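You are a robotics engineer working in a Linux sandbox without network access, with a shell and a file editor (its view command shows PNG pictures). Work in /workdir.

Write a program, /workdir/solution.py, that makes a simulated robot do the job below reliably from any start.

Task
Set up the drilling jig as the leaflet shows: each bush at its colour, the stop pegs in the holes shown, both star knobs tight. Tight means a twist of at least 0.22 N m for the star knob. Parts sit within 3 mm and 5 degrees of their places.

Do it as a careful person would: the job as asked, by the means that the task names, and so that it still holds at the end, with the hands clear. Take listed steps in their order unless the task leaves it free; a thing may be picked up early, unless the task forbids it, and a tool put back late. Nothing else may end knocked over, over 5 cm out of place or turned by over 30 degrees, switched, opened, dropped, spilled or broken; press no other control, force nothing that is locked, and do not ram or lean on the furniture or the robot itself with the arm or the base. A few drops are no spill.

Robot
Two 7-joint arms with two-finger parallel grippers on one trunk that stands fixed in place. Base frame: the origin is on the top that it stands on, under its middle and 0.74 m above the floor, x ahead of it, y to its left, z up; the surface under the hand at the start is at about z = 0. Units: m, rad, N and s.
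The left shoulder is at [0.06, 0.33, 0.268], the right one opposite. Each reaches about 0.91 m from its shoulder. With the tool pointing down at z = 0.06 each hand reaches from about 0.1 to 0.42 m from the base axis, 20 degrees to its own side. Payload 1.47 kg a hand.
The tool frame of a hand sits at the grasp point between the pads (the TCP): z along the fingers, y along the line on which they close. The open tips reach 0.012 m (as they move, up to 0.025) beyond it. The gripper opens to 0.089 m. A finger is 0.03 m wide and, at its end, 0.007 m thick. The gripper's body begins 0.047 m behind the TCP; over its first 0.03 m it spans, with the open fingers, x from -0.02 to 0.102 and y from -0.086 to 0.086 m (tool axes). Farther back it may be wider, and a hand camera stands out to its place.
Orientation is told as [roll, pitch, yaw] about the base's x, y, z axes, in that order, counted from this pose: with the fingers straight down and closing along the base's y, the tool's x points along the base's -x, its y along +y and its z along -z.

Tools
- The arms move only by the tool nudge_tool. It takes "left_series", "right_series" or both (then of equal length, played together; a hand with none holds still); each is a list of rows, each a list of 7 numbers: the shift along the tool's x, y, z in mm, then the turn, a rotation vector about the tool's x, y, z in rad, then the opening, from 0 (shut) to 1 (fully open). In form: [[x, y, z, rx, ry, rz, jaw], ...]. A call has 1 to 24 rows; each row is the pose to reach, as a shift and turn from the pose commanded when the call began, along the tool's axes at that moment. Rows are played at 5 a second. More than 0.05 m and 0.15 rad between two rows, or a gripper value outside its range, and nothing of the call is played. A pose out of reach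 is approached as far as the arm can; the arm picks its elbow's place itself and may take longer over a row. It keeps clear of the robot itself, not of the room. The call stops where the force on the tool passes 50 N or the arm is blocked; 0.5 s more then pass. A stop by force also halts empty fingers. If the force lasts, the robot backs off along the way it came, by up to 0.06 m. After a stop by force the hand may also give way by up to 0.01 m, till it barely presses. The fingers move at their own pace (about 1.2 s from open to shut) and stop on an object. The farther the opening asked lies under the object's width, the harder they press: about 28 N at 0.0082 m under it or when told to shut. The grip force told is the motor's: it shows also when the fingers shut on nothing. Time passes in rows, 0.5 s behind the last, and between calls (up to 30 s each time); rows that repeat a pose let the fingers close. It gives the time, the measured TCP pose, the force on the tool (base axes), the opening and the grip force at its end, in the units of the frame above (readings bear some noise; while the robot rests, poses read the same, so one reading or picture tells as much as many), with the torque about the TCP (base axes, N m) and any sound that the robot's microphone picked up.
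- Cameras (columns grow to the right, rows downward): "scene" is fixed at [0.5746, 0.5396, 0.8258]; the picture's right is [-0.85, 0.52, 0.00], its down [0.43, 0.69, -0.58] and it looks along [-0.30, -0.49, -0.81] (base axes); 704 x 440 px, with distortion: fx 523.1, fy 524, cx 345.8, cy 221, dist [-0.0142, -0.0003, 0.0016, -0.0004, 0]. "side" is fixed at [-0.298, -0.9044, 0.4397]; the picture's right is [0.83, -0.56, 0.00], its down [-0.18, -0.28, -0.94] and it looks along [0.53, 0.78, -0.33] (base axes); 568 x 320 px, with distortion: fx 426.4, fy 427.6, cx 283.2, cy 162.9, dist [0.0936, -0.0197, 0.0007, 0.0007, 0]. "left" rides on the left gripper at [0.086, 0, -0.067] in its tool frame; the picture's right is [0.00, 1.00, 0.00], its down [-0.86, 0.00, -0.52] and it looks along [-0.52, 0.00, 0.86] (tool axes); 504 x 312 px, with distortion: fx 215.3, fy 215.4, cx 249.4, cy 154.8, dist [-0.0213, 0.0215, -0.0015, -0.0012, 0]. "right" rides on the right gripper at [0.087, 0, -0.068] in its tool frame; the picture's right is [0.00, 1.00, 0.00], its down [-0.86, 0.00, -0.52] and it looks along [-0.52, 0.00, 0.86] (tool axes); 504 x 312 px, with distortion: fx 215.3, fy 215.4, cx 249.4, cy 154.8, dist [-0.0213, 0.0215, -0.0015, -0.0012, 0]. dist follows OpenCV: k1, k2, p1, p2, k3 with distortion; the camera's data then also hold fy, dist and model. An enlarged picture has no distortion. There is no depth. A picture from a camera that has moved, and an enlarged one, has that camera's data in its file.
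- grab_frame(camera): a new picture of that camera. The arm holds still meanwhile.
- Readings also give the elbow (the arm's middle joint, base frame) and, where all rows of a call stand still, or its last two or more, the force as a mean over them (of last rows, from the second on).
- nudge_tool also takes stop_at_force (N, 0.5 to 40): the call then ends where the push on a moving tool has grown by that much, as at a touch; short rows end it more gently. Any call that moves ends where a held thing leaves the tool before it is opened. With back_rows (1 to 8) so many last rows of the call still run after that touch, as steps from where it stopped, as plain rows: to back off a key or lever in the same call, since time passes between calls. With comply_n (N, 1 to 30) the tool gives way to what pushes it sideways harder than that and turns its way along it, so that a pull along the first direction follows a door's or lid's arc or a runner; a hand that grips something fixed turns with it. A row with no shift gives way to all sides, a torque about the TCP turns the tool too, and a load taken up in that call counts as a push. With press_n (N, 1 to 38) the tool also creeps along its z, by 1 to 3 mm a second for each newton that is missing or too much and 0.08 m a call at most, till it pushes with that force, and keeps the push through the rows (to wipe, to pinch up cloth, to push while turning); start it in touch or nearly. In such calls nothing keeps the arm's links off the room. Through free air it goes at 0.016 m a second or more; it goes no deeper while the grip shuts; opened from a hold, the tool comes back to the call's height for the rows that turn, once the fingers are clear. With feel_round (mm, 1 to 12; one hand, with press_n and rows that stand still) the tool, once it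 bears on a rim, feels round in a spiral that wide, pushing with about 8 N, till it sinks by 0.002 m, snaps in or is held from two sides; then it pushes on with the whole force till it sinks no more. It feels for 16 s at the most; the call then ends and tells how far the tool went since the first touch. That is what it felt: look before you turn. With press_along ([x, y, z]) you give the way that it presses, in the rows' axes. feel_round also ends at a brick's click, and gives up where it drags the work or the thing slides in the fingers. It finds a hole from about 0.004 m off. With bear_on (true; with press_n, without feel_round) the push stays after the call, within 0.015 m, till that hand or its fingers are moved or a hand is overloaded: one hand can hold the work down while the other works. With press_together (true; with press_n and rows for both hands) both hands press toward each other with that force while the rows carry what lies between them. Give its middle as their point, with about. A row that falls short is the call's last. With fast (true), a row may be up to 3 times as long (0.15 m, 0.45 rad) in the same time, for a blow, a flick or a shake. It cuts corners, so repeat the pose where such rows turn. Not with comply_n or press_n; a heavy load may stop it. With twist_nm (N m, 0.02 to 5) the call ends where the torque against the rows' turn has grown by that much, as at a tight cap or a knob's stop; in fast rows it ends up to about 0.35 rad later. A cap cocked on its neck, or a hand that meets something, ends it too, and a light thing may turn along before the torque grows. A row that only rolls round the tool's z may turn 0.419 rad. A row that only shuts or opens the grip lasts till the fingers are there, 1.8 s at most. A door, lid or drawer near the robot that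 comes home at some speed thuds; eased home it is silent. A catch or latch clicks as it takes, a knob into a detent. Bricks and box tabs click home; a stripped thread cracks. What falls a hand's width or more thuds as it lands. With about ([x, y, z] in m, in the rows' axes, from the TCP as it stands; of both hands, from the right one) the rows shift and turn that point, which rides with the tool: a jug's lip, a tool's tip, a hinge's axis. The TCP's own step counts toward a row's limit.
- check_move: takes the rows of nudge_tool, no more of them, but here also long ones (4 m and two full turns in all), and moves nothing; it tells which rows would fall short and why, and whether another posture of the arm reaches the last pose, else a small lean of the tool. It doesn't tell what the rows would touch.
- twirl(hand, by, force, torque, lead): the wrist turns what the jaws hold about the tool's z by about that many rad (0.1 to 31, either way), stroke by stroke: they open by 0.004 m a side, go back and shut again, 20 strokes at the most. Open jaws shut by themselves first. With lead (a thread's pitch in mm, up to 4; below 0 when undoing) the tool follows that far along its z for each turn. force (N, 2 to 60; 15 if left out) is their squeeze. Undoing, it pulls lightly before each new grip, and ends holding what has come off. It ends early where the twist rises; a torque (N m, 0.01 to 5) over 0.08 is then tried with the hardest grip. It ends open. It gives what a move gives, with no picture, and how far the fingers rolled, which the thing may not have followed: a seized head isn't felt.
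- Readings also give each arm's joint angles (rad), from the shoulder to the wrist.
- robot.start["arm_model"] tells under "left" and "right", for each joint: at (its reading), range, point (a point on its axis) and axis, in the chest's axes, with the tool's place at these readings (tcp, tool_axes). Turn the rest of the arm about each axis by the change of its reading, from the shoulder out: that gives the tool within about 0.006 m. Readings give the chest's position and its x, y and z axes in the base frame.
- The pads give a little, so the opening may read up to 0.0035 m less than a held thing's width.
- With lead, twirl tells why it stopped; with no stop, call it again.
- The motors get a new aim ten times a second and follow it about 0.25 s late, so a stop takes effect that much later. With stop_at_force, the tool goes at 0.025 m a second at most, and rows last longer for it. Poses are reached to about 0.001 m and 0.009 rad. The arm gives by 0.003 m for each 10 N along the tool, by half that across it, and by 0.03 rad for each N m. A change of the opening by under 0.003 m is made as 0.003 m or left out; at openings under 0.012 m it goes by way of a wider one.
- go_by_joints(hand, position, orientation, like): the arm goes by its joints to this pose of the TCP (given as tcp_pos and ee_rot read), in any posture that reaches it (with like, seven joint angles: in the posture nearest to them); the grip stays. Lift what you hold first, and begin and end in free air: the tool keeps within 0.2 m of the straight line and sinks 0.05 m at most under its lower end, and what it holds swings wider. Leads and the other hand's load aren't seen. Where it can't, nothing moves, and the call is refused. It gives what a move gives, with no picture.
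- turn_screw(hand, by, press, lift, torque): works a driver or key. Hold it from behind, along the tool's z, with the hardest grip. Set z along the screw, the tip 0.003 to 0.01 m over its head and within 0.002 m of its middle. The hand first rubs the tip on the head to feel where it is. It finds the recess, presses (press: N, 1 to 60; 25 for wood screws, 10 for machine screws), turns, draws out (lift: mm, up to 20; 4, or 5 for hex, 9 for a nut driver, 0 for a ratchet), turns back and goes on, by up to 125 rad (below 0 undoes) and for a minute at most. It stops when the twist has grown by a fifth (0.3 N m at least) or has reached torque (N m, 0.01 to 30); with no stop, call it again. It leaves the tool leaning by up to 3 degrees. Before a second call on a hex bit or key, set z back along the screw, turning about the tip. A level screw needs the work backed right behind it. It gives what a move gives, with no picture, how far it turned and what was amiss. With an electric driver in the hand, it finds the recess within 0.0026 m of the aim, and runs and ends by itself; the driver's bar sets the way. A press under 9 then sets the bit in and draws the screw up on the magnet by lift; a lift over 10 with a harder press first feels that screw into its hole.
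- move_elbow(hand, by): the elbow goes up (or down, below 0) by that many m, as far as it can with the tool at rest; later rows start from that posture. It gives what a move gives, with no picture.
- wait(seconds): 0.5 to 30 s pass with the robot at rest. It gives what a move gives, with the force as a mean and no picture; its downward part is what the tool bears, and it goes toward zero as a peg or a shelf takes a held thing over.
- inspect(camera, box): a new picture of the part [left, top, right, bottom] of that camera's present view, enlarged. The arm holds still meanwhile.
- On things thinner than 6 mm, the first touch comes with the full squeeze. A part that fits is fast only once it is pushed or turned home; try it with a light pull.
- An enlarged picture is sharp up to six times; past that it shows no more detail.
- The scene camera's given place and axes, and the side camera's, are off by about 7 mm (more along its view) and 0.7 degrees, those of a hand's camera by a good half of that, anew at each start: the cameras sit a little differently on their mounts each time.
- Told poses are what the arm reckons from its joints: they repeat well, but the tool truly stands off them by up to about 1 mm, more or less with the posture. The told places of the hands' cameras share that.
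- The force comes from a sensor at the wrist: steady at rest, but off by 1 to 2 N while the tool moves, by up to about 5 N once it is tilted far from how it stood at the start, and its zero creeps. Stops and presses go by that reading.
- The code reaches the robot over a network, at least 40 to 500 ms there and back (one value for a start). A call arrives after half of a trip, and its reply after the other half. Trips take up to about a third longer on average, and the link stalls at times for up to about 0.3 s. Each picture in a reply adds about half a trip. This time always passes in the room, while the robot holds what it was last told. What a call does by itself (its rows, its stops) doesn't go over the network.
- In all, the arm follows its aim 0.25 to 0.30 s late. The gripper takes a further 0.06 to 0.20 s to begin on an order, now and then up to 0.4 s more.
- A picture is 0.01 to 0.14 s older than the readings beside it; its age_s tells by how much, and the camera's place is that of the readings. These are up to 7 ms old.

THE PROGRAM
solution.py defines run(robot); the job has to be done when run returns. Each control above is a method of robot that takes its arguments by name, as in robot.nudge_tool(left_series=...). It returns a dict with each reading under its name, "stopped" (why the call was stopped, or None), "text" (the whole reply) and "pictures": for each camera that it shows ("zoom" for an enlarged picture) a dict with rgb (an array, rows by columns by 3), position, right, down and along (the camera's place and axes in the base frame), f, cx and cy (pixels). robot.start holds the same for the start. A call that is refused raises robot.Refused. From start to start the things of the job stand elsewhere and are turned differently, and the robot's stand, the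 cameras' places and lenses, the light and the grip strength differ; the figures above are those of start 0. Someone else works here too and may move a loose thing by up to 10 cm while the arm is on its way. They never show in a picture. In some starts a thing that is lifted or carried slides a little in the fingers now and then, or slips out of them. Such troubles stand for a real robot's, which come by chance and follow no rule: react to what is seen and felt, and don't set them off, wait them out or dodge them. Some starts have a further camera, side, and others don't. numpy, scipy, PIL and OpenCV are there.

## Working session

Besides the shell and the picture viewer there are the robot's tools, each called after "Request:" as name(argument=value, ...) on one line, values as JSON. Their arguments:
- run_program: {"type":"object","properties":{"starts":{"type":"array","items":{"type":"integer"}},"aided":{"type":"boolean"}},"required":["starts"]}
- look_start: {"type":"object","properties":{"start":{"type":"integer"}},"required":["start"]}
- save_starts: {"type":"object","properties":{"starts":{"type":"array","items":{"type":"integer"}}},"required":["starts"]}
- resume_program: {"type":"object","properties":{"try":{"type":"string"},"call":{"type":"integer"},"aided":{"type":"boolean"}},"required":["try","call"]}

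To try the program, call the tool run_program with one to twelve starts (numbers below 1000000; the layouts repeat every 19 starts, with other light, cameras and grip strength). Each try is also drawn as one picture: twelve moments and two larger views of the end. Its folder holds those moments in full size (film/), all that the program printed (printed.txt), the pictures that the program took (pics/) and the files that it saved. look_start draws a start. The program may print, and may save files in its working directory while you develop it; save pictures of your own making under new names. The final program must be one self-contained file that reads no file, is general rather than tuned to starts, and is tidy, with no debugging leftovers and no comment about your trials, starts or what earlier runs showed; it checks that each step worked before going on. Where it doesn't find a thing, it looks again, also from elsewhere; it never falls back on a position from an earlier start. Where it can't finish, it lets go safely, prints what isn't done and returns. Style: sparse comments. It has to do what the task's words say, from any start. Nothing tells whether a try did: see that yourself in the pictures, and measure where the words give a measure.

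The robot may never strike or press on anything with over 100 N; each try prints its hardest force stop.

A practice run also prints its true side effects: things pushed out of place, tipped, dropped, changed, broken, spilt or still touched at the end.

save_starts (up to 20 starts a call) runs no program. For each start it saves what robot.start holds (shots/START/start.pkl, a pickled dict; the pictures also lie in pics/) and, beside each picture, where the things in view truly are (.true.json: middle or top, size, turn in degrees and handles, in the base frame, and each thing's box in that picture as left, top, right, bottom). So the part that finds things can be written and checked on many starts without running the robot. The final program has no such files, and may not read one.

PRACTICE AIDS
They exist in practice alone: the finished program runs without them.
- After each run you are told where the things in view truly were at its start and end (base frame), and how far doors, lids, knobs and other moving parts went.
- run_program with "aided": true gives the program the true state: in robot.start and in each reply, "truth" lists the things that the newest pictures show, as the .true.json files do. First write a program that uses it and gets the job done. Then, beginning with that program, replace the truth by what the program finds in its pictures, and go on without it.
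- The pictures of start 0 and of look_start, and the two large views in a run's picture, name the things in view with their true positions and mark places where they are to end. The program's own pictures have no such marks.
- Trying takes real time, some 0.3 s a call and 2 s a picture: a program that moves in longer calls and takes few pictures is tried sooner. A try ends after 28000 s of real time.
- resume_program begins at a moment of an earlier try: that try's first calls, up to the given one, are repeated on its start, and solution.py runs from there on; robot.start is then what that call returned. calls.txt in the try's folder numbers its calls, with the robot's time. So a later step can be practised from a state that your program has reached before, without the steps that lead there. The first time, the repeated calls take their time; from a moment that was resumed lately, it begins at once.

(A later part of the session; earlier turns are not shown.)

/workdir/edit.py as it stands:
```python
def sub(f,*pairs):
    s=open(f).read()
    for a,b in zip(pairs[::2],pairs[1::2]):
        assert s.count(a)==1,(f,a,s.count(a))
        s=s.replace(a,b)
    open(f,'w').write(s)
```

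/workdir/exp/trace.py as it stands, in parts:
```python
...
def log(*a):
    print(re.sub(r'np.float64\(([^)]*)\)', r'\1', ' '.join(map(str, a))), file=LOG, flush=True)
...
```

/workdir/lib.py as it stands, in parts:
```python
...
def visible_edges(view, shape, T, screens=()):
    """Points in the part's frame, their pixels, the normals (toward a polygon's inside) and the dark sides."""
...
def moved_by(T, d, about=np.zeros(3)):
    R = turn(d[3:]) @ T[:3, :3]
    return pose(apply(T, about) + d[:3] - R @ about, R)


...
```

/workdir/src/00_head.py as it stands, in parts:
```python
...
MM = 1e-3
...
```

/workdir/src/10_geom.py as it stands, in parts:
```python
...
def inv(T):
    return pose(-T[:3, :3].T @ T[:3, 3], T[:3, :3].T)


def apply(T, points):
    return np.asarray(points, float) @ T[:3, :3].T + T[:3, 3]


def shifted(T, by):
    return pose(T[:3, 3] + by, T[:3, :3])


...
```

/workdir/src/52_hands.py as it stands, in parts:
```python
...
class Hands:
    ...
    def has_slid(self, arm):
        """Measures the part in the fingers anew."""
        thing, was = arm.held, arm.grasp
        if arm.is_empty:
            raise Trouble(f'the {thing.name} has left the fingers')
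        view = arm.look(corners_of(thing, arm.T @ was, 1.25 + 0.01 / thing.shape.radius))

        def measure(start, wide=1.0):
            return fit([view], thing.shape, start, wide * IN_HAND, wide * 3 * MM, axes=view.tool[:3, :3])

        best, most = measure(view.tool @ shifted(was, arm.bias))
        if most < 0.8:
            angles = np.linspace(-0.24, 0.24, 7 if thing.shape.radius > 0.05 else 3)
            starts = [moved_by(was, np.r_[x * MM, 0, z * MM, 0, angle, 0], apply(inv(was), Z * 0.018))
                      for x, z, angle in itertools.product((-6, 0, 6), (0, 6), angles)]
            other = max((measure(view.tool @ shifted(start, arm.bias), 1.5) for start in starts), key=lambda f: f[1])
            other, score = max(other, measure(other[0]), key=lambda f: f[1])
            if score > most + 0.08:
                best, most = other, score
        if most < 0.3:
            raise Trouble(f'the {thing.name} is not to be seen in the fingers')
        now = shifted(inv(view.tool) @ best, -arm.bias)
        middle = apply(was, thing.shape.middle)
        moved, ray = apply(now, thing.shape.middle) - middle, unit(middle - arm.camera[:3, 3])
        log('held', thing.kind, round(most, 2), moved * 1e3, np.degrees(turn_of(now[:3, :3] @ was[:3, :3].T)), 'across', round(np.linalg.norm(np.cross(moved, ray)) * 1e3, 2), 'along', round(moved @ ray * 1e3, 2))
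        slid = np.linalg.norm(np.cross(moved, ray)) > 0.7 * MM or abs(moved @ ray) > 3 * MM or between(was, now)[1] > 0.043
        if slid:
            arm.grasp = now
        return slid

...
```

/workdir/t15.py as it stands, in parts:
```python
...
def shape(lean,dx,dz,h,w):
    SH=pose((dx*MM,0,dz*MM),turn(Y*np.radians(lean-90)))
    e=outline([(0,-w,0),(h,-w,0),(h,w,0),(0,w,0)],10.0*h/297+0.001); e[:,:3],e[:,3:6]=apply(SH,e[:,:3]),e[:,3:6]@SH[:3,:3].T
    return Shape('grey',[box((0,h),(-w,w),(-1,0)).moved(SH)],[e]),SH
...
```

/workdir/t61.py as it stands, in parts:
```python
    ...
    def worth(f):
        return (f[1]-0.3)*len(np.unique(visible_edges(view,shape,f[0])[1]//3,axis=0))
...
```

```bash
cd /workdir && cp -r src src_ctx11 && cat > ed.py <<'E'
from edit import sub
sub('src/52_hands.py', '''        best, most = measure(view.tool @ shifted(was, arm.bias))
        if most < 0.8:
            angles = np.linspace(-0.24, 0.24, 7 if thing.shape.radius > 0.05 else 3)
            starts = [moved_by(was, np.r_[x * MM, 0, z * MM, 0, angle, 0], apply(inv(was), Z * 0.018))
                      for x, z, angle in itertools.product((-6, 0, 6), (0, 6), angles)]
            other = max((measure(view.tool @ shifted(start, arm.bias), 1.5) for start in starts), key=lambda f: f[1])
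            other, score = max(other, measure(other[0]), key=lambda f: f[1])
            if score > most + 0.08:
                best, most = other, score
        if most < 0.3:
''', '''        def worth(found):
            """Edges that fall together or outside the picture tell nothing."""
            return (found[1] - 0.3) * len(np.unique(visible_edges(view, thing.shape, found[0])[1] // 3, axis=0))

        angles = np.linspace(-0.24, 0.24, 7 if thing.shape.radius > 0.05 else 3)
        starts = [moved_by(was, np.r_[x * MM, 0, z * MM, 0, angle, 0], apply(inv(was), Z * 0.018))
                  for x, z, angle in itertools.product((-6, 0, 6), (0, 6), angles)]
        near = measure(view.tool @ shifted(was, arm.bias))
        far = max((measure(view.tool @ shifted(start, arm.bias), 1.5) for start in starts), key=worth)
        far = max(far, measure(far[0]), key=worth)
        best, most = far if worth(far) > 1.2 * worth(near) else near
        log('worth', round(worth(near), 1), round(worth(far), 1), round(near[1], 2), round(far[1], 2))
        if most < 0.3:
''')
E
cat edit.py; python3 ed.py; cat src/24_room.py src/50_grips.py
```

```text
def sub(f,*pairs):
    s=open(f).read()
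    for a,b in zip(pairs[::2],pairs[1::2]):
        assert s.count(a)==1,(f,a,s.count(a))
        s=s.replace(a,b)
    open(f,'w').write(s)
# ---------------------------------------------------------------- the room, and ways through it

POLE = [rod(45, (0, 60)), box((-110, 60), (-32, 32), (45, 115)),
        Solid(pose((-0.105, 0, 0.45), turn(Y * -0.27)), (0.024, 0.024, 0.37), True)]
TABLE = box((-2000, 2000), (-2000, 2000), (-500, 0))
# The plate is screwed to the bench, so these are told in its frame: the walls, the corner with the tin, the top.
WALLS = [box((385, 2000), (-2000, 2000), (0, 2000)), box((-2000, 2000), (675, 2000), (0, 2000)), rod(48, (0, 65), (300, 540))]
BENCH = (-0.38, 0.35), (-0.625, 0.625)


class Room:
    """What is known to stand on the bench, and the two arms."""

    def __init__(self, robot):
        state = dict(robot.start)
        self.arms = [Arm(robot, state, side) for side in ('left', 'right')]
        self.things, self.plate, self.leaflet, self.stands = [], None, None, {}
        self.bases = [s.moved(pose(arm.base)) for arm in self.arms for s in (rod(66, (0, 30)), rod(56, (0, 330)))]

    def other(self, arm):
        return self.arms[arm is self.arms[0]]

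    def tall(self):
        """The leaflet and the walls; until they are found, wherever they may be."""
        if self.plate is None:
            return POLE + [box((620, 2000), (-2000, 2000), (0, 2000)), box((-2000, 2000), (500, 2000), (0, 2000)),
                           box((380, 800), (-700, 700), (0, 270))]
        return POLE + self.card() + [s.moved(self.plate.T) for s in WALLS]

    def card(self):
        if self.leaflet is None:
            return [box((110, 400), (-330, 330), (0, 270)).moved(self.plate.T)]
        return [s.moved(self.leaflet) for s in LEAFLET_SOLIDS]

    def fixtures(self):
        return [s for solids in self.stands.values() for s in solids]

    def solids(self, without=()):
        return [TABLE] + self.tall() + self.fixtures() + self.low(without) + self.bases

    def low(self, without=()):
        held = [arm.held for arm in self.arms]
        return [s for t in self.things if t not in without and t not in held for s in t.solids()]

    def all_of(self, kind):
        return [t for t in self.things if t.kind == kind]

    def hand_points(self, arm, gap=None, load=True):
        points = [HAND_POINTS, finger_points(round((arm.gap if gap is None else gap) / MM))]
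        if load and arm.held:
            points += [s.surface(0.008) for s in arm.held.solids(arm.grasp)]
        return np.vstack(points)

    def hand_solids(self, arm):
        own = HAND_BODY + finger_solids(arm.gap) + (arm.held.solids(arm.grasp) if arm.held else [])
        return [s.moved(arm.T) for s in own]

    def bars(self, arm):
        """What the arm's links have to keep away from."""
        return [TABLE] + self.tall() + [s for s in self.bases if s.distance(arm.base) > 0.1]

    def line_is_clear(self, start, end, points, solids):
        least = min(0.01, *(clearance(apply(T, points), solids) - 0.001 for T in (start, end)))
        return all(clearance(apply(T, points), solids) >= least for T in subdivide(start, [end], 0.015, 0.08))

    def swing_is_clear(self, arm, q0, q1, points, solids):
        """Whether the hand and arm stay in free air, and near the straight line, while the joints go from q0 to q1."""
        steps = np.linspace(q0, q1, int(np.abs(q1 - q0).max() / 0.08) + 3)
        poses = [arm.chain.forward(q)[0] for q in steps]
        path = np.array([T[:3, 3] for T in poses])
        off_line = np.linalg.norm(np.cross(path - path[0], unit(path[-1] - path[0])), axis=1).max()
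        if off_line > 0.16 or path[:, 2].min() < min(path[0, 2], path[-1, 2]) - 0.035:
            return False
        tall = self.bars(arm)
        room = min(0.06, *(clearance(arm.links(q)[5:], tall, 0.07) - 0.003 for q in (q0, q1)))
        least = min(0.03, *(clearance(apply(T, points), solids) - 0.004 for T in (poses[0], poses[-1])))
        return least > 0.006 and all(clearance(apply(T, points), solids) >= least for T in poses) \
            and all(clearance(arm.links(q)[5:], tall, 0.07) >= room for q in steps)

    def route(self, arm, goal):
        """Legs (pose, joint angles or None for a straight line) that lead to the goal; None if there is no way."""
        solids = self.solids() + self.hand_solids(self.other(arm))
        points = self.hand_points(arm, max(arm.gap, arm.opening) if arm.held is None else arm.gap)[::2]
        here, there = arm.polar(arm.T), arm.polar(goal)
        distance, angle = between(arm.T, goal)
        if distance < 0.13 and angle < 0.5 and abs(here[5] - there[5]) < 1 \
                and self.line_is_clear(arm.T, goal, points, solids) and arm.reaches([goal]):
            return [(goal, None)]
        for radius, height in itertools.product((None, 0.3), (0.0, 0.15, 0.22, 0.34, 0.42)):
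            up, over = (shifted(T, Z * max(0.0, height - T[2, 3])) for T in (arm.T, goal))
            stops = [over]
            if radius:
                middle = (here + there) / 2
                stops.insert(0, arm.from_polar(middle[0], radius, max(height, middle[2]), twist=middle[5]))
            angles = [arm.chain.solve(up, arm.q)] + [self.posture(arm, T) for T in stops]
            if any(q is None for q in angles) or (not height and min(here[2], there[2]) < 0.11):
                continue
            if (self.line_is_clear(arm.T, up, points, solids) and self.line_is_clear(over, goal, points, solids)
                    and all(self.swing_is_clear(arm, a, b, points, solids) for a, b in zip(angles, angles[1:]))
                    and (height <= here[2] or arm.reaches([up]))):
                return [(up, None)] * bool(height > here[2]) + list(zip(stops, angles[1:])) \
                    + [(goal, None)] * bool(height > there[2])
        return None

    def travel(self, arm, goal, alone=True):
        """Takes the hand to the goal through free air. False if there is no way."""
        if alone:
            self.park(self.other(arm))
        legs = self.route(arm, goal)
        for T, q in legs or []:
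            try:
                stopped = arm.follow([T]) if q is None else arm.go_by_joints(T, q)
            except Refusal:
                return False
            if stopped:
                raise Trouble(f'the {arm.side} arm was stopped on its way: {stopped}')
        return bool(legs) and between(arm.T, goal)[0] < 0.01

    def by_nearness(self, point):
        return sorted(self.arms, key=lambda arm: np.linalg.norm(point - arm.base))

    def park(self, arm):
        rest = arm.from_polar(0.0, 0.14, 0.56)
        if between(arm.T, rest)[0] < 0.01 or self.travel(arm, rest, alone=False):
            return
        arm.follow([arm.raised(max(0.0, 0.38 - arm.T[2, 3]))], step=0.02, stop_at_force=8)
        if arm.T[2, 3] < 0.3 or arm.go_by_joints(rest, arm.chain.posture(rest)):
            raise Trouble(f'the {arm.side} arm cannot get out of the way')

    def keeps_off_bases(self, arm, T):
        """Whether the robot lets the hand come so near to its two bases."""
        tips = apply(T, OPEN_TIPS)
        own, other = (np.linalg.norm((tips - a.base)[:, :2], axis=1).min() for a in (arm, self.other(arm)))
        wrist = np.linalg.norm((T[:3, 3] - 0.3 * T[:3, 2] - arm.base)[:2])
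        return other > 0.15 and (T[2, 3] > 0.4 or (own > 0.083 and wrist > 0.184 - 0.4 * max(T[2, 3] - 0.04, 0)))

    def posture(self, arm, T):
        """A posture for the pose with room to spare at its joints and round its links, or None."""
        q = arm.chain.posture(T) if self.keeps_off_bases(arm, T) else None
        if q is None or (arm.chain.margin(q) < [0.1, 0.03, 0.1, 0.01, 0.1, 0.1, 0.25]).any():
            return None
        return q if clearance(arm.links(q)[5:], self.bars(arm), 0.07) > 0.06 else None

    def in_sight(self, eye, point, solids):
        return not any(s.hides(eye, np.array([point]))[0] for s in solids)

    def vantages(self, arm, point, distance, cost, pitches=(0.0, 0.2, 0.4, 0.54), screened=True):
        """Tool poses from which the camera sees the point, cheapest first; cost takes the way from point to camera."""
        heading = arm.polar(pose(point))[0]
        solids, points = self.solids(), self.hand_points(arm)[::3]
        screens = (self.tall() if screened else POLE) + self.bases
        options = []
        for twist, pitch in itertools.product(np.linspace(-2.4, 2.4, 13), pitches):
            R = tool_down(heading + np.pi + twist, pitch)
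            back = -R @ arm.camera[:3, :3] @ unit([0, -0.12, 1])
            T = pose(point + distance * back - R @ arm.camera[:3, 3], R)
            options.append((cost(back, R) + 0.03 * abs(arm.polar(T)[5] - arm.polar(arm.T)[5]), len(options), T, back))
        for _, _, T, back in sorted(options):
            if (self.in_sight(point + distance * back, point + 0.01 * back, screens)
                    and clearance(apply(T, points), solids) > 0.025 and self.posture(arm, T) is not None):
                yield T

    def go_to_see(self, arm, point, distance, cost=lambda back, R: 1 - back[2], **options):
        return any(self.travel(arm, T) for T in itertools.islice(self.vantages(arm, point, distance, cost, **options), 5))
# ---------------------------------------------------------------- grips

# Per kind, in mm: width between the pads, height of the grip on the part, and its depths from the tips, best first.
HOLDS = {'fence': (18, 27, 9, 4), 'riser': (36, 22, 12, 5), 'bar': (38, 7, 6, 4), 'washer': (24, 1.25, 3.25, 1.8, 0.3),
         'knob': (35, 18.5, 9.5, 4), 'peg': (22, 23, 6.5, 3), **dict.fromkeys(BORES, (22, 20, 4.8, 3))}
TURNS = {'fence': 2, 'bar': 1, 'riser': 4, 'knob': 6}
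# In mm above its seat: where a part first meets what it goes into or onto, and where the fingers may let go of it.
ENTRIES = {'riser': STUD_TOP - PLATE_TOP, 'bar': STUD_TOP - 48, 'washer': STUD_TOP - BAR_TOP,
           'knob': STUD_TOP - BAR_TOP - 2.5, **SHANKS}
EARLY = {'fence': 4, 'washer': 7, 'peg': 7, **dict.fromkeys(BORES, 7)}
REGRIP_COST, PASS_COST, SHIFT_COST = 1.6, 3.5, 5.5
ROLLS = (-0.13, 0.13, -0.26, 0.26)


class Grip:
    """A tool pose in the part's frame. The part's point centre lies deep from the tips and across from the pads' middle.

    With roll the pads come down askew to the part's faces, and turn it square as they close."""

    def __init__(self, cost, width, R, centre, deep, across=0.0, roll=0.0):
        self.cost, self.width = cost + 6 * abs(roll), width * MM
        self.T, self.squared = (pose(np.array(centre) * MM - r @ [across * MM, 0, tip_reach(self.width) - deep * MM], r)
                                for r in (R @ turn(X * roll), R))


def lean_of(grasp):
    """The angle between the tool's axis and the part's."""
    return np.pi - tilt_of(grasp)


def variants(kind, T):
    n = TURNS.get(kind, 24)
    return [T @ flat_pose(0, 0, 0, 2 * np.pi * k / n) for k in range(n)]


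def can_stand(grip):
    """Whether the hand can set the part upright on the bench in this grip."""
    fingers = finger_points(round(grip.width / MM))
    return apply(grip.T, HAND_POINTS)[:, 2].min() > 8 * MM and apply(grip.T, fingers)[:, 2].min() > -8 * MM


def upper_grips(kind):
    """Grips that leave the part's underside free."""
    width, height, *depths = HOLDS[kind]
    leans = [0.0] + [s * lean for lean in (0.15, 0.3, 0.45, 0.65, 0.9) for s in (-1, 1)]
    offsets = {'riser': (0, -8, 8, -15, 15), 'fence': (0,), 'bar': (0,)}.get(kind, (0, -8, 8))
    yaws = {'fence': (np.pi / 2,), 'bar': (np.pi / 2, -np.pi / 2)}.get(kind, (0.0,))
    places = (0, -25, 25, -50, 50) if kind in ('fence', 'bar') else (0,)
    slants = [(lean, 0.0) for lean in leans] + [(0.0, roll) for roll in ROLLS if kind == 'fence']
    grips = [Grip(2 * abs(lean) + abs(across) / 35 + abs(along) / 45 + 0.4 * depths.index(deep),
                  width, tool_down(yaw, lean), (0, along, height), deep, across, roll)
             for (lean, roll), across, yaw, along, deep in itertools.product(slants, offsets, yaws, places, depths)]
    return [grip for grip in grips if can_stand(grip)]


def lower_grips(kind):
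    """Grips on a part that has tipped, which leave its top free for the other hand."""
    if kind == 'fence':
        return [Grip(0.3 * abs(lean) + abs(along) / 60, width, R @ turn(Z * flip) @ turn(Y * lean), (0, along, height), 5, roll=roll)
                for width, R, height in ((24, turn(Y * np.pi / 2) @ turn(Z * np.pi / 2), 25), (18, turn(Z * np.pi / 2), 17))
                for flip in (0, np.pi) for along in (-25, 25, -73, 73) for lean in (0, -0.3, 0.3) for roll in (0, *ROLLS)]
    if kind == 'bar':
        return [Grip(abs(lean) + abs(along) / 60 - deep / 20, 38, turn(Z * yaw) @ turn(Y * lean), (0, along, 7), deep)
                for yaw in (np.pi / 2, -np.pi / 2) for along in (-25, 25, -50, 50)
                for lean, deep in ((0, 6), (0, 4), (-0.2, 2.5), (0.2, 2.5), (-0.45, -1), (0.45, -1))]
    if kind == 'washer':
        return []
    width, height, deep = {'riser': (36, 7, 8), 'knob': (18.5, 5, 5)}.get(kind, (16, 5, 5))
    grips = [Grip(abs(lean) + abs(across) / 20, width, turn(Y * lean), (0, 0, height), deep, across)
             for lean in (0, -0.3, 0.3, -0.6, 0.6) for across in (0, -8, 8, -12, 12)]
    return grips + [Grip(abs(lean - 1.45), width, tool_down(0, s * lean), (0, 0, height), deep, s * across)
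                    for s in (-1, 1) for lean, across in ((1.34, 10), (1.57, 10), (1.9, 10), (2.2, 10))]


def shifting_grips(kind):
    """Grips on a short part that has tipped and lies against something, only to carry it into the open."""
    if kind in ('fence', 'bar', 'washer'):
        return []
    (width, height, *_), length = HOLDS[kind], SHAPES[kind].hull[:, 2].max() / MM
    end_to_end = turn(X * np.pi / 2) @ turn(Y * np.pi / 2)
    grips = [Grip(abs(across) / 20, length, turn(Z * lean) @ end_to_end @ turn(Z * flip), (0, 0, length / 2), 5, across)
             for lean in ((0,) if kind in ROUND else (0, -0.3, 0.3, 0.52)) for flip in (0, np.pi) for across in (0, -7, 7, -11, 11)]
    return grips + [Grip(abs(across) / 20, width, tool_down(0, side * lean), (0, 0, height), 4, across)
                    for side in (-1, 1) for lean in (1.25, 1.57, 1.9, 2.2, 2.8) for across in (0, -8, 8, -13, 13)]


GRIPS = {kind: sorted(upper_grips(kind), key=lambda grip: grip.cost) for kind in HOLDS}
PASSES = {kind: lower_grips(kind) for kind in HOLDS}
SHIFTS = {kind: shifting_grips(kind) for kind in HOLDS}


def hand_room(T, gap, solids):
    """Free space round the hand at a pose and on its way there; the body counts as needing 5 mm more."""
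    fingers, least = finger_points(round(gap / MM)), 0.012
    for at in (T, backed(T, 0.02), backed(T, 0.05), shifted(T, Z * 0.02)):
        least = min(clearance(apply(at, fingers), solids, least), clearance(apply(at, HAND_POINTS), solids, least + 0.005) - 0.005)
        if least < 0:
            break
    return least


class Planner:
    """Chooses the arm, the grip and the places for a part."""

    def __init__(self, room):
        self.room, self.chance, self.used_spots = room, np.random.default_rng(0), []

    def stands(self, arm, poses, tool, gaps, without):
        """(cost, part's pose, opening) for those of the part's poses at which the arm can hold it so, best first."""
        room, likely, sure = self.room, [], []
        for T in poses:
            at = T @ tool
            _, radius, _, lean_x, lean_y, twist = arm.polar(at)
            lean = np.hypot(lean_x, lean_y)
            if abs(twist) < 2.7 and lean < 1.15 and radius < 0.76 and room.keeps_off_bases(arm, at) \
                    and min(apply(at, finger_points(round(gaps[0] / MM)))[:, 2].min() + 4.3 * MM, apply(at, HAND_POINTS)[:, 2].min()) > 5 * MM:
                likely.append((0.5 * lean + 0.1 * (twist / 2) ** 4 + 2 * max(0.0, radius - 0.45), T))
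        solids = [s for s in room.solids([without])[1:] if s.distance(poses[0][:3, 3]) < 0.3] if likely else []
        for least, T in sorted(likely, key=lambda option: option[0]) + [(np.inf, None)]:
            sure.sort(key=lambda option: option[0])
            while sure and sure[0][0] < least + 0.05:
                option = sure.pop(0)
                if all(room.posture(arm, backed(option[1] @ tool, by)) is not None for by in (0.0, 0.05)):
                    yield option
            if T is not None:
                free = [(hand_room(T @ tool, gap, solids), gap) for gap in gaps]
                sure += sorted((least + 1.2 * np.exp(-f / 0.002) + 30 * (max(gaps) - gap), T, gap) for f, gap in free if f > 0.7 * MM)[:1]

    def picks(self, arm, thing, grip, T=None):
        return self.stands(arm, variants(thing.kind, thing.T if T is None else T), grip.T,
                           (grip.width + 0.008, grip.width + 0.014), thing)

    def places(self, arm, thing, tool, width, T):
        return self.stands(arm, variants(thing.kind, T), tool, (width + 0.006,), thing)

    def seats(self, arm, thing, tool, width, goal):
        """Ways to put the part in its seat with this grasp. A knob has to be held squarely, to be turned."""
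        off_axis = np.hypot(*inv(tool)[:2, 3]) > 2.5 * MM and thing.kind == 'knob'
        if off_axis or lean_of(tool) > (0.05 if thing.kind == 'knob' else 0.52):
            return iter(())
        return self.places(arm, thing, tool, width, shifted(goal, Z * EARLY.get(thing.kind, 0) * MM))

    def plans(self, thing, goal, whim):
        """(arm, grip, part's pose, opening) to take a part by, best first; whim is how far chance may change their order."""
        found = []
        for grip in GRIPS[thing.kind]:
            if sum(plan[0] < grip.cost + 0.1 - whim for plan in found) >= 5:
                break
            for arm in self.room.arms:
                picks = list(itertools.islice(self.picks(arm, thing, grip), 2))
                if picks:
                    then = next(self.seats(arm, thing, grip.squared, grip.width, goal), (REGRIP_COST,))[0]
                    found += [(grip.cost + cost + then, arm, grip, T, gap) for cost, T, gap in picks]
        for extra, grips in ((PASS_COST, PASSES), (SHIFT_COST, SHIFTS)) if tilt_of(thing.T) > 0.6 else ():
            for grip, arm in itertools.product(grips[thing.kind] * (len(found) < 6 or whim > 0.7), self.room.arms):
                found += [(extra + grip.cost + cost, arm, grip, T, gap)
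                          for cost, T, gap in itertools.islice(self.picks(arm, thing, grip), 2)]
        found.sort(key=lambda plan: plan[0] + whim * self.chance.random())
        log('plans', thing.kind, len(found), ' | '.join(f'{c:.2f} {a.side[0]} g{g.cost:.2f} lean{lean_of(g.T):.2f} gap{gap * 1e3:.0f} r{a.polar(T @ g.T)[1]:.3f} tw{a.polar(T @ g.T)[5]:.1f}' for c, a, g, T, gap in found[:3]))
        return [plan[1:] for plan in found]

    def resting_places(self, arm, goal):
        """Free places on the bench for the held part, upright or as it lay; with a goal, such as it can go on there from."""
        thing, room = arm.held, self.room
        tilt = tilt_of(arm.origin) if lean_of(arm.grasp) > 1.1 else 0.0
        rests = min(RESTS[thing.kind][::-1], key=lambda poses: abs(tilt_of(poses[0]) - tilt))
        solids = room.solids()[1:]
        spots = grid((0.3, 0), 0.16, 0.52, 0.02).reshape(-1, 3)
        spots = spots[np.abs(spots[:, 1] - room.plate.T[1, 3]) < 0.53]
        free = np.min([s.distance(spots + Z * 0.005) for s in solids], axis=0) - min(thing.shape.radius, 0.03)
        cost = 30 * np.maximum(0.06 - free, 0) + np.linalg.norm(spots - arm.T[:3, 3], axis=1)
        for point, radius in [(a.base, 0.22) for a in room.arms] + [(spot, 0.09) for spot in self.used_spots]:
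            cost += 0.5 * (np.linalg.norm((spots - point)[:, :2], axis=1) < radius)
        tips = apply(inv(arm.grasp), finger_points(round(arm.gap / MM)))
        lift = 0.0 if tilt else max(0.0, 1.5 * MM - tips[:, 2].min())

        def leads_on(T, other):
            if tilt:
                return any(next(self.picks(other, thing, grip, T), None) for grip in PASSES[thing.kind] if grip.cost < 0.5)
            return any(next(self.picks(other, thing, grip, T), None) and next(self.seats(other, thing, grip.T, grip.width, goal), None)
                       for grip in GRIPS[thing.kind][:14])

        for spot, rest in itertools.product(spots[np.argsort(cost)[:360:3]] if lift < 0.01 else (), rests[::len(rests) // 6 + 1]):
            T = shifted(rest, spot + Z * lift)
            if clearance(np.vstack([s.surface(0.01) for s in thing.solids(T)]), solids) > 0.02:
                place = next(self.places(arm, thing, inv(arm.grasp), arm.gap, T), None)
                if place and (goal is None or any(leads_on(shifted(place[1], -Z * lift), other) for other in room.arms)):
                    yield place[1]

    def drags(self, thing):
        """(arm, tool pose with the shut fingertips on the part's top, shift) to draw a part into the open, best first."""
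        room, skin = self.room, np.vstack([s.surface(0.004) for s in thing.solids()])
        back = thing.solids()[0].surface(0.004) if thing.kind == 'fence' else skin
        low, top = skin[:, 2].min(), back[back[:, 2] > back[:, 2].max() - MM].mean(0)
        walls = [s for s in room.solids([thing]) if s.surface(1)[:, 2].max() > low + 2.5 * MM]
        least = clearance(skin, walls, 2 * MM) - MM

        def openness(way):
            end = thing.middle + way
            return clearance(end[None], walls, 0.07) - max(0.0, *(0.21 - np.linalg.norm(end - arm.base) for arm in room.arms))

        ways = [length * turn(Z * a) @ X for a in np.arange(16) * np.pi / 8 for length in (0.04, 0.085)[:1 + (low < 3 * MM)]]
        if thing.kind == 'bar' and tilt_of(thing.T) > 1 and thing.T[2, 2] > -0.5:
            ways = [side * 0.035 * unit(thing.T[:3, 2] * [1, 1, 0]) for side in (-1, 1)]
        for way in sorted(ways, key=openness, reverse=True)[:12] if least > -4 * MM else ():
            if all(clearance(skin + s * way, walls) >= least for s in np.linspace(0.1, 1, 10)):
                for lean, ahead, arm in itertools.product((0.0, -0.3, 0.3, 0.55, -0.55), (0.0, 0.006), room.arms):
                    R = tool_down(0, lean)
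                    tool = pose(-R @ [np.sign(lean) * -0.016, 0, tip_reach(0)], R)
                    turns = [flat_pose(*(top + ahead * unit(way)), a) for a in np.arange(24) * np.pi / 12]
                    for _, T, _ in itertools.islice(self.stands(arm, turns, tool, (0.0,), thing), 3):
                        if all(next(self.stands(arm, [shifted(T, s * way)], tool, (0.0,), thing), None) for s in (0.3, 0.6, 1)):
                            yield arm, T @ tool, way

    def meetings(self, giver, taker):
        """(part's pose in the air, taker's tool in the part's frame, its width) for a hand-over."""
        thing, room, give = giver.held, self.room, inv(giver.grasp)
        hand = [s.moved(give) for s in HAND_BODY + finger_solids(giver.gap) + finger_solids(giver.gap + 0.012)]
        options = []
        for grip in GRIPS[thing.kind]:
            for T in variants(thing.kind, np.eye(4))[::3 if thing.kind in ROUND else 1] if lean_of(grip.T) < 0.01 else ():
                free = hand_room(T @ grip.T, grip.width + 0.012, hand)
                if free > 1.5 * MM:
                    options.append((0.5 * grip.cost + 2 * np.exp(-free / 0.005), T @ grip.T, grip.width))
        solids, across = room.solids(), unit(taker.base - giver.base)
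        for _, take, width in sorted(options, key=lambda option: option[0])[:8]:
            apart = unit(give[:3, 2] - take[:3, 2])
            down = unit(np.cross(apart, np.cross(give[:3, 2] + take[:3, 2] + 0.05 * give[:3, 0], apart)))
            for roll, point in itertools.product((0, -0.5, 0.5, 1.57, -1.57, 3.14), ((0.3, 0, 0.3), (0.36, 0, 0.38))):
                R = np.column_stack([across, -Z, np.cross(across, -Z)]) @ np.array([apart, down, np.cross(apart, down)])
                T = pose(point, turn(Y * roll) @ R)
                if all(clearance(apply(at, HAND_POINTS), solids) > 0.04 and room.posture(arm, at) is not None
                       for arm, tool in ((giver, give), (taker, take)) for at in (T @ tool, backed(T @ tool, 0.08))):
                    yield T, take, width
                    break
```

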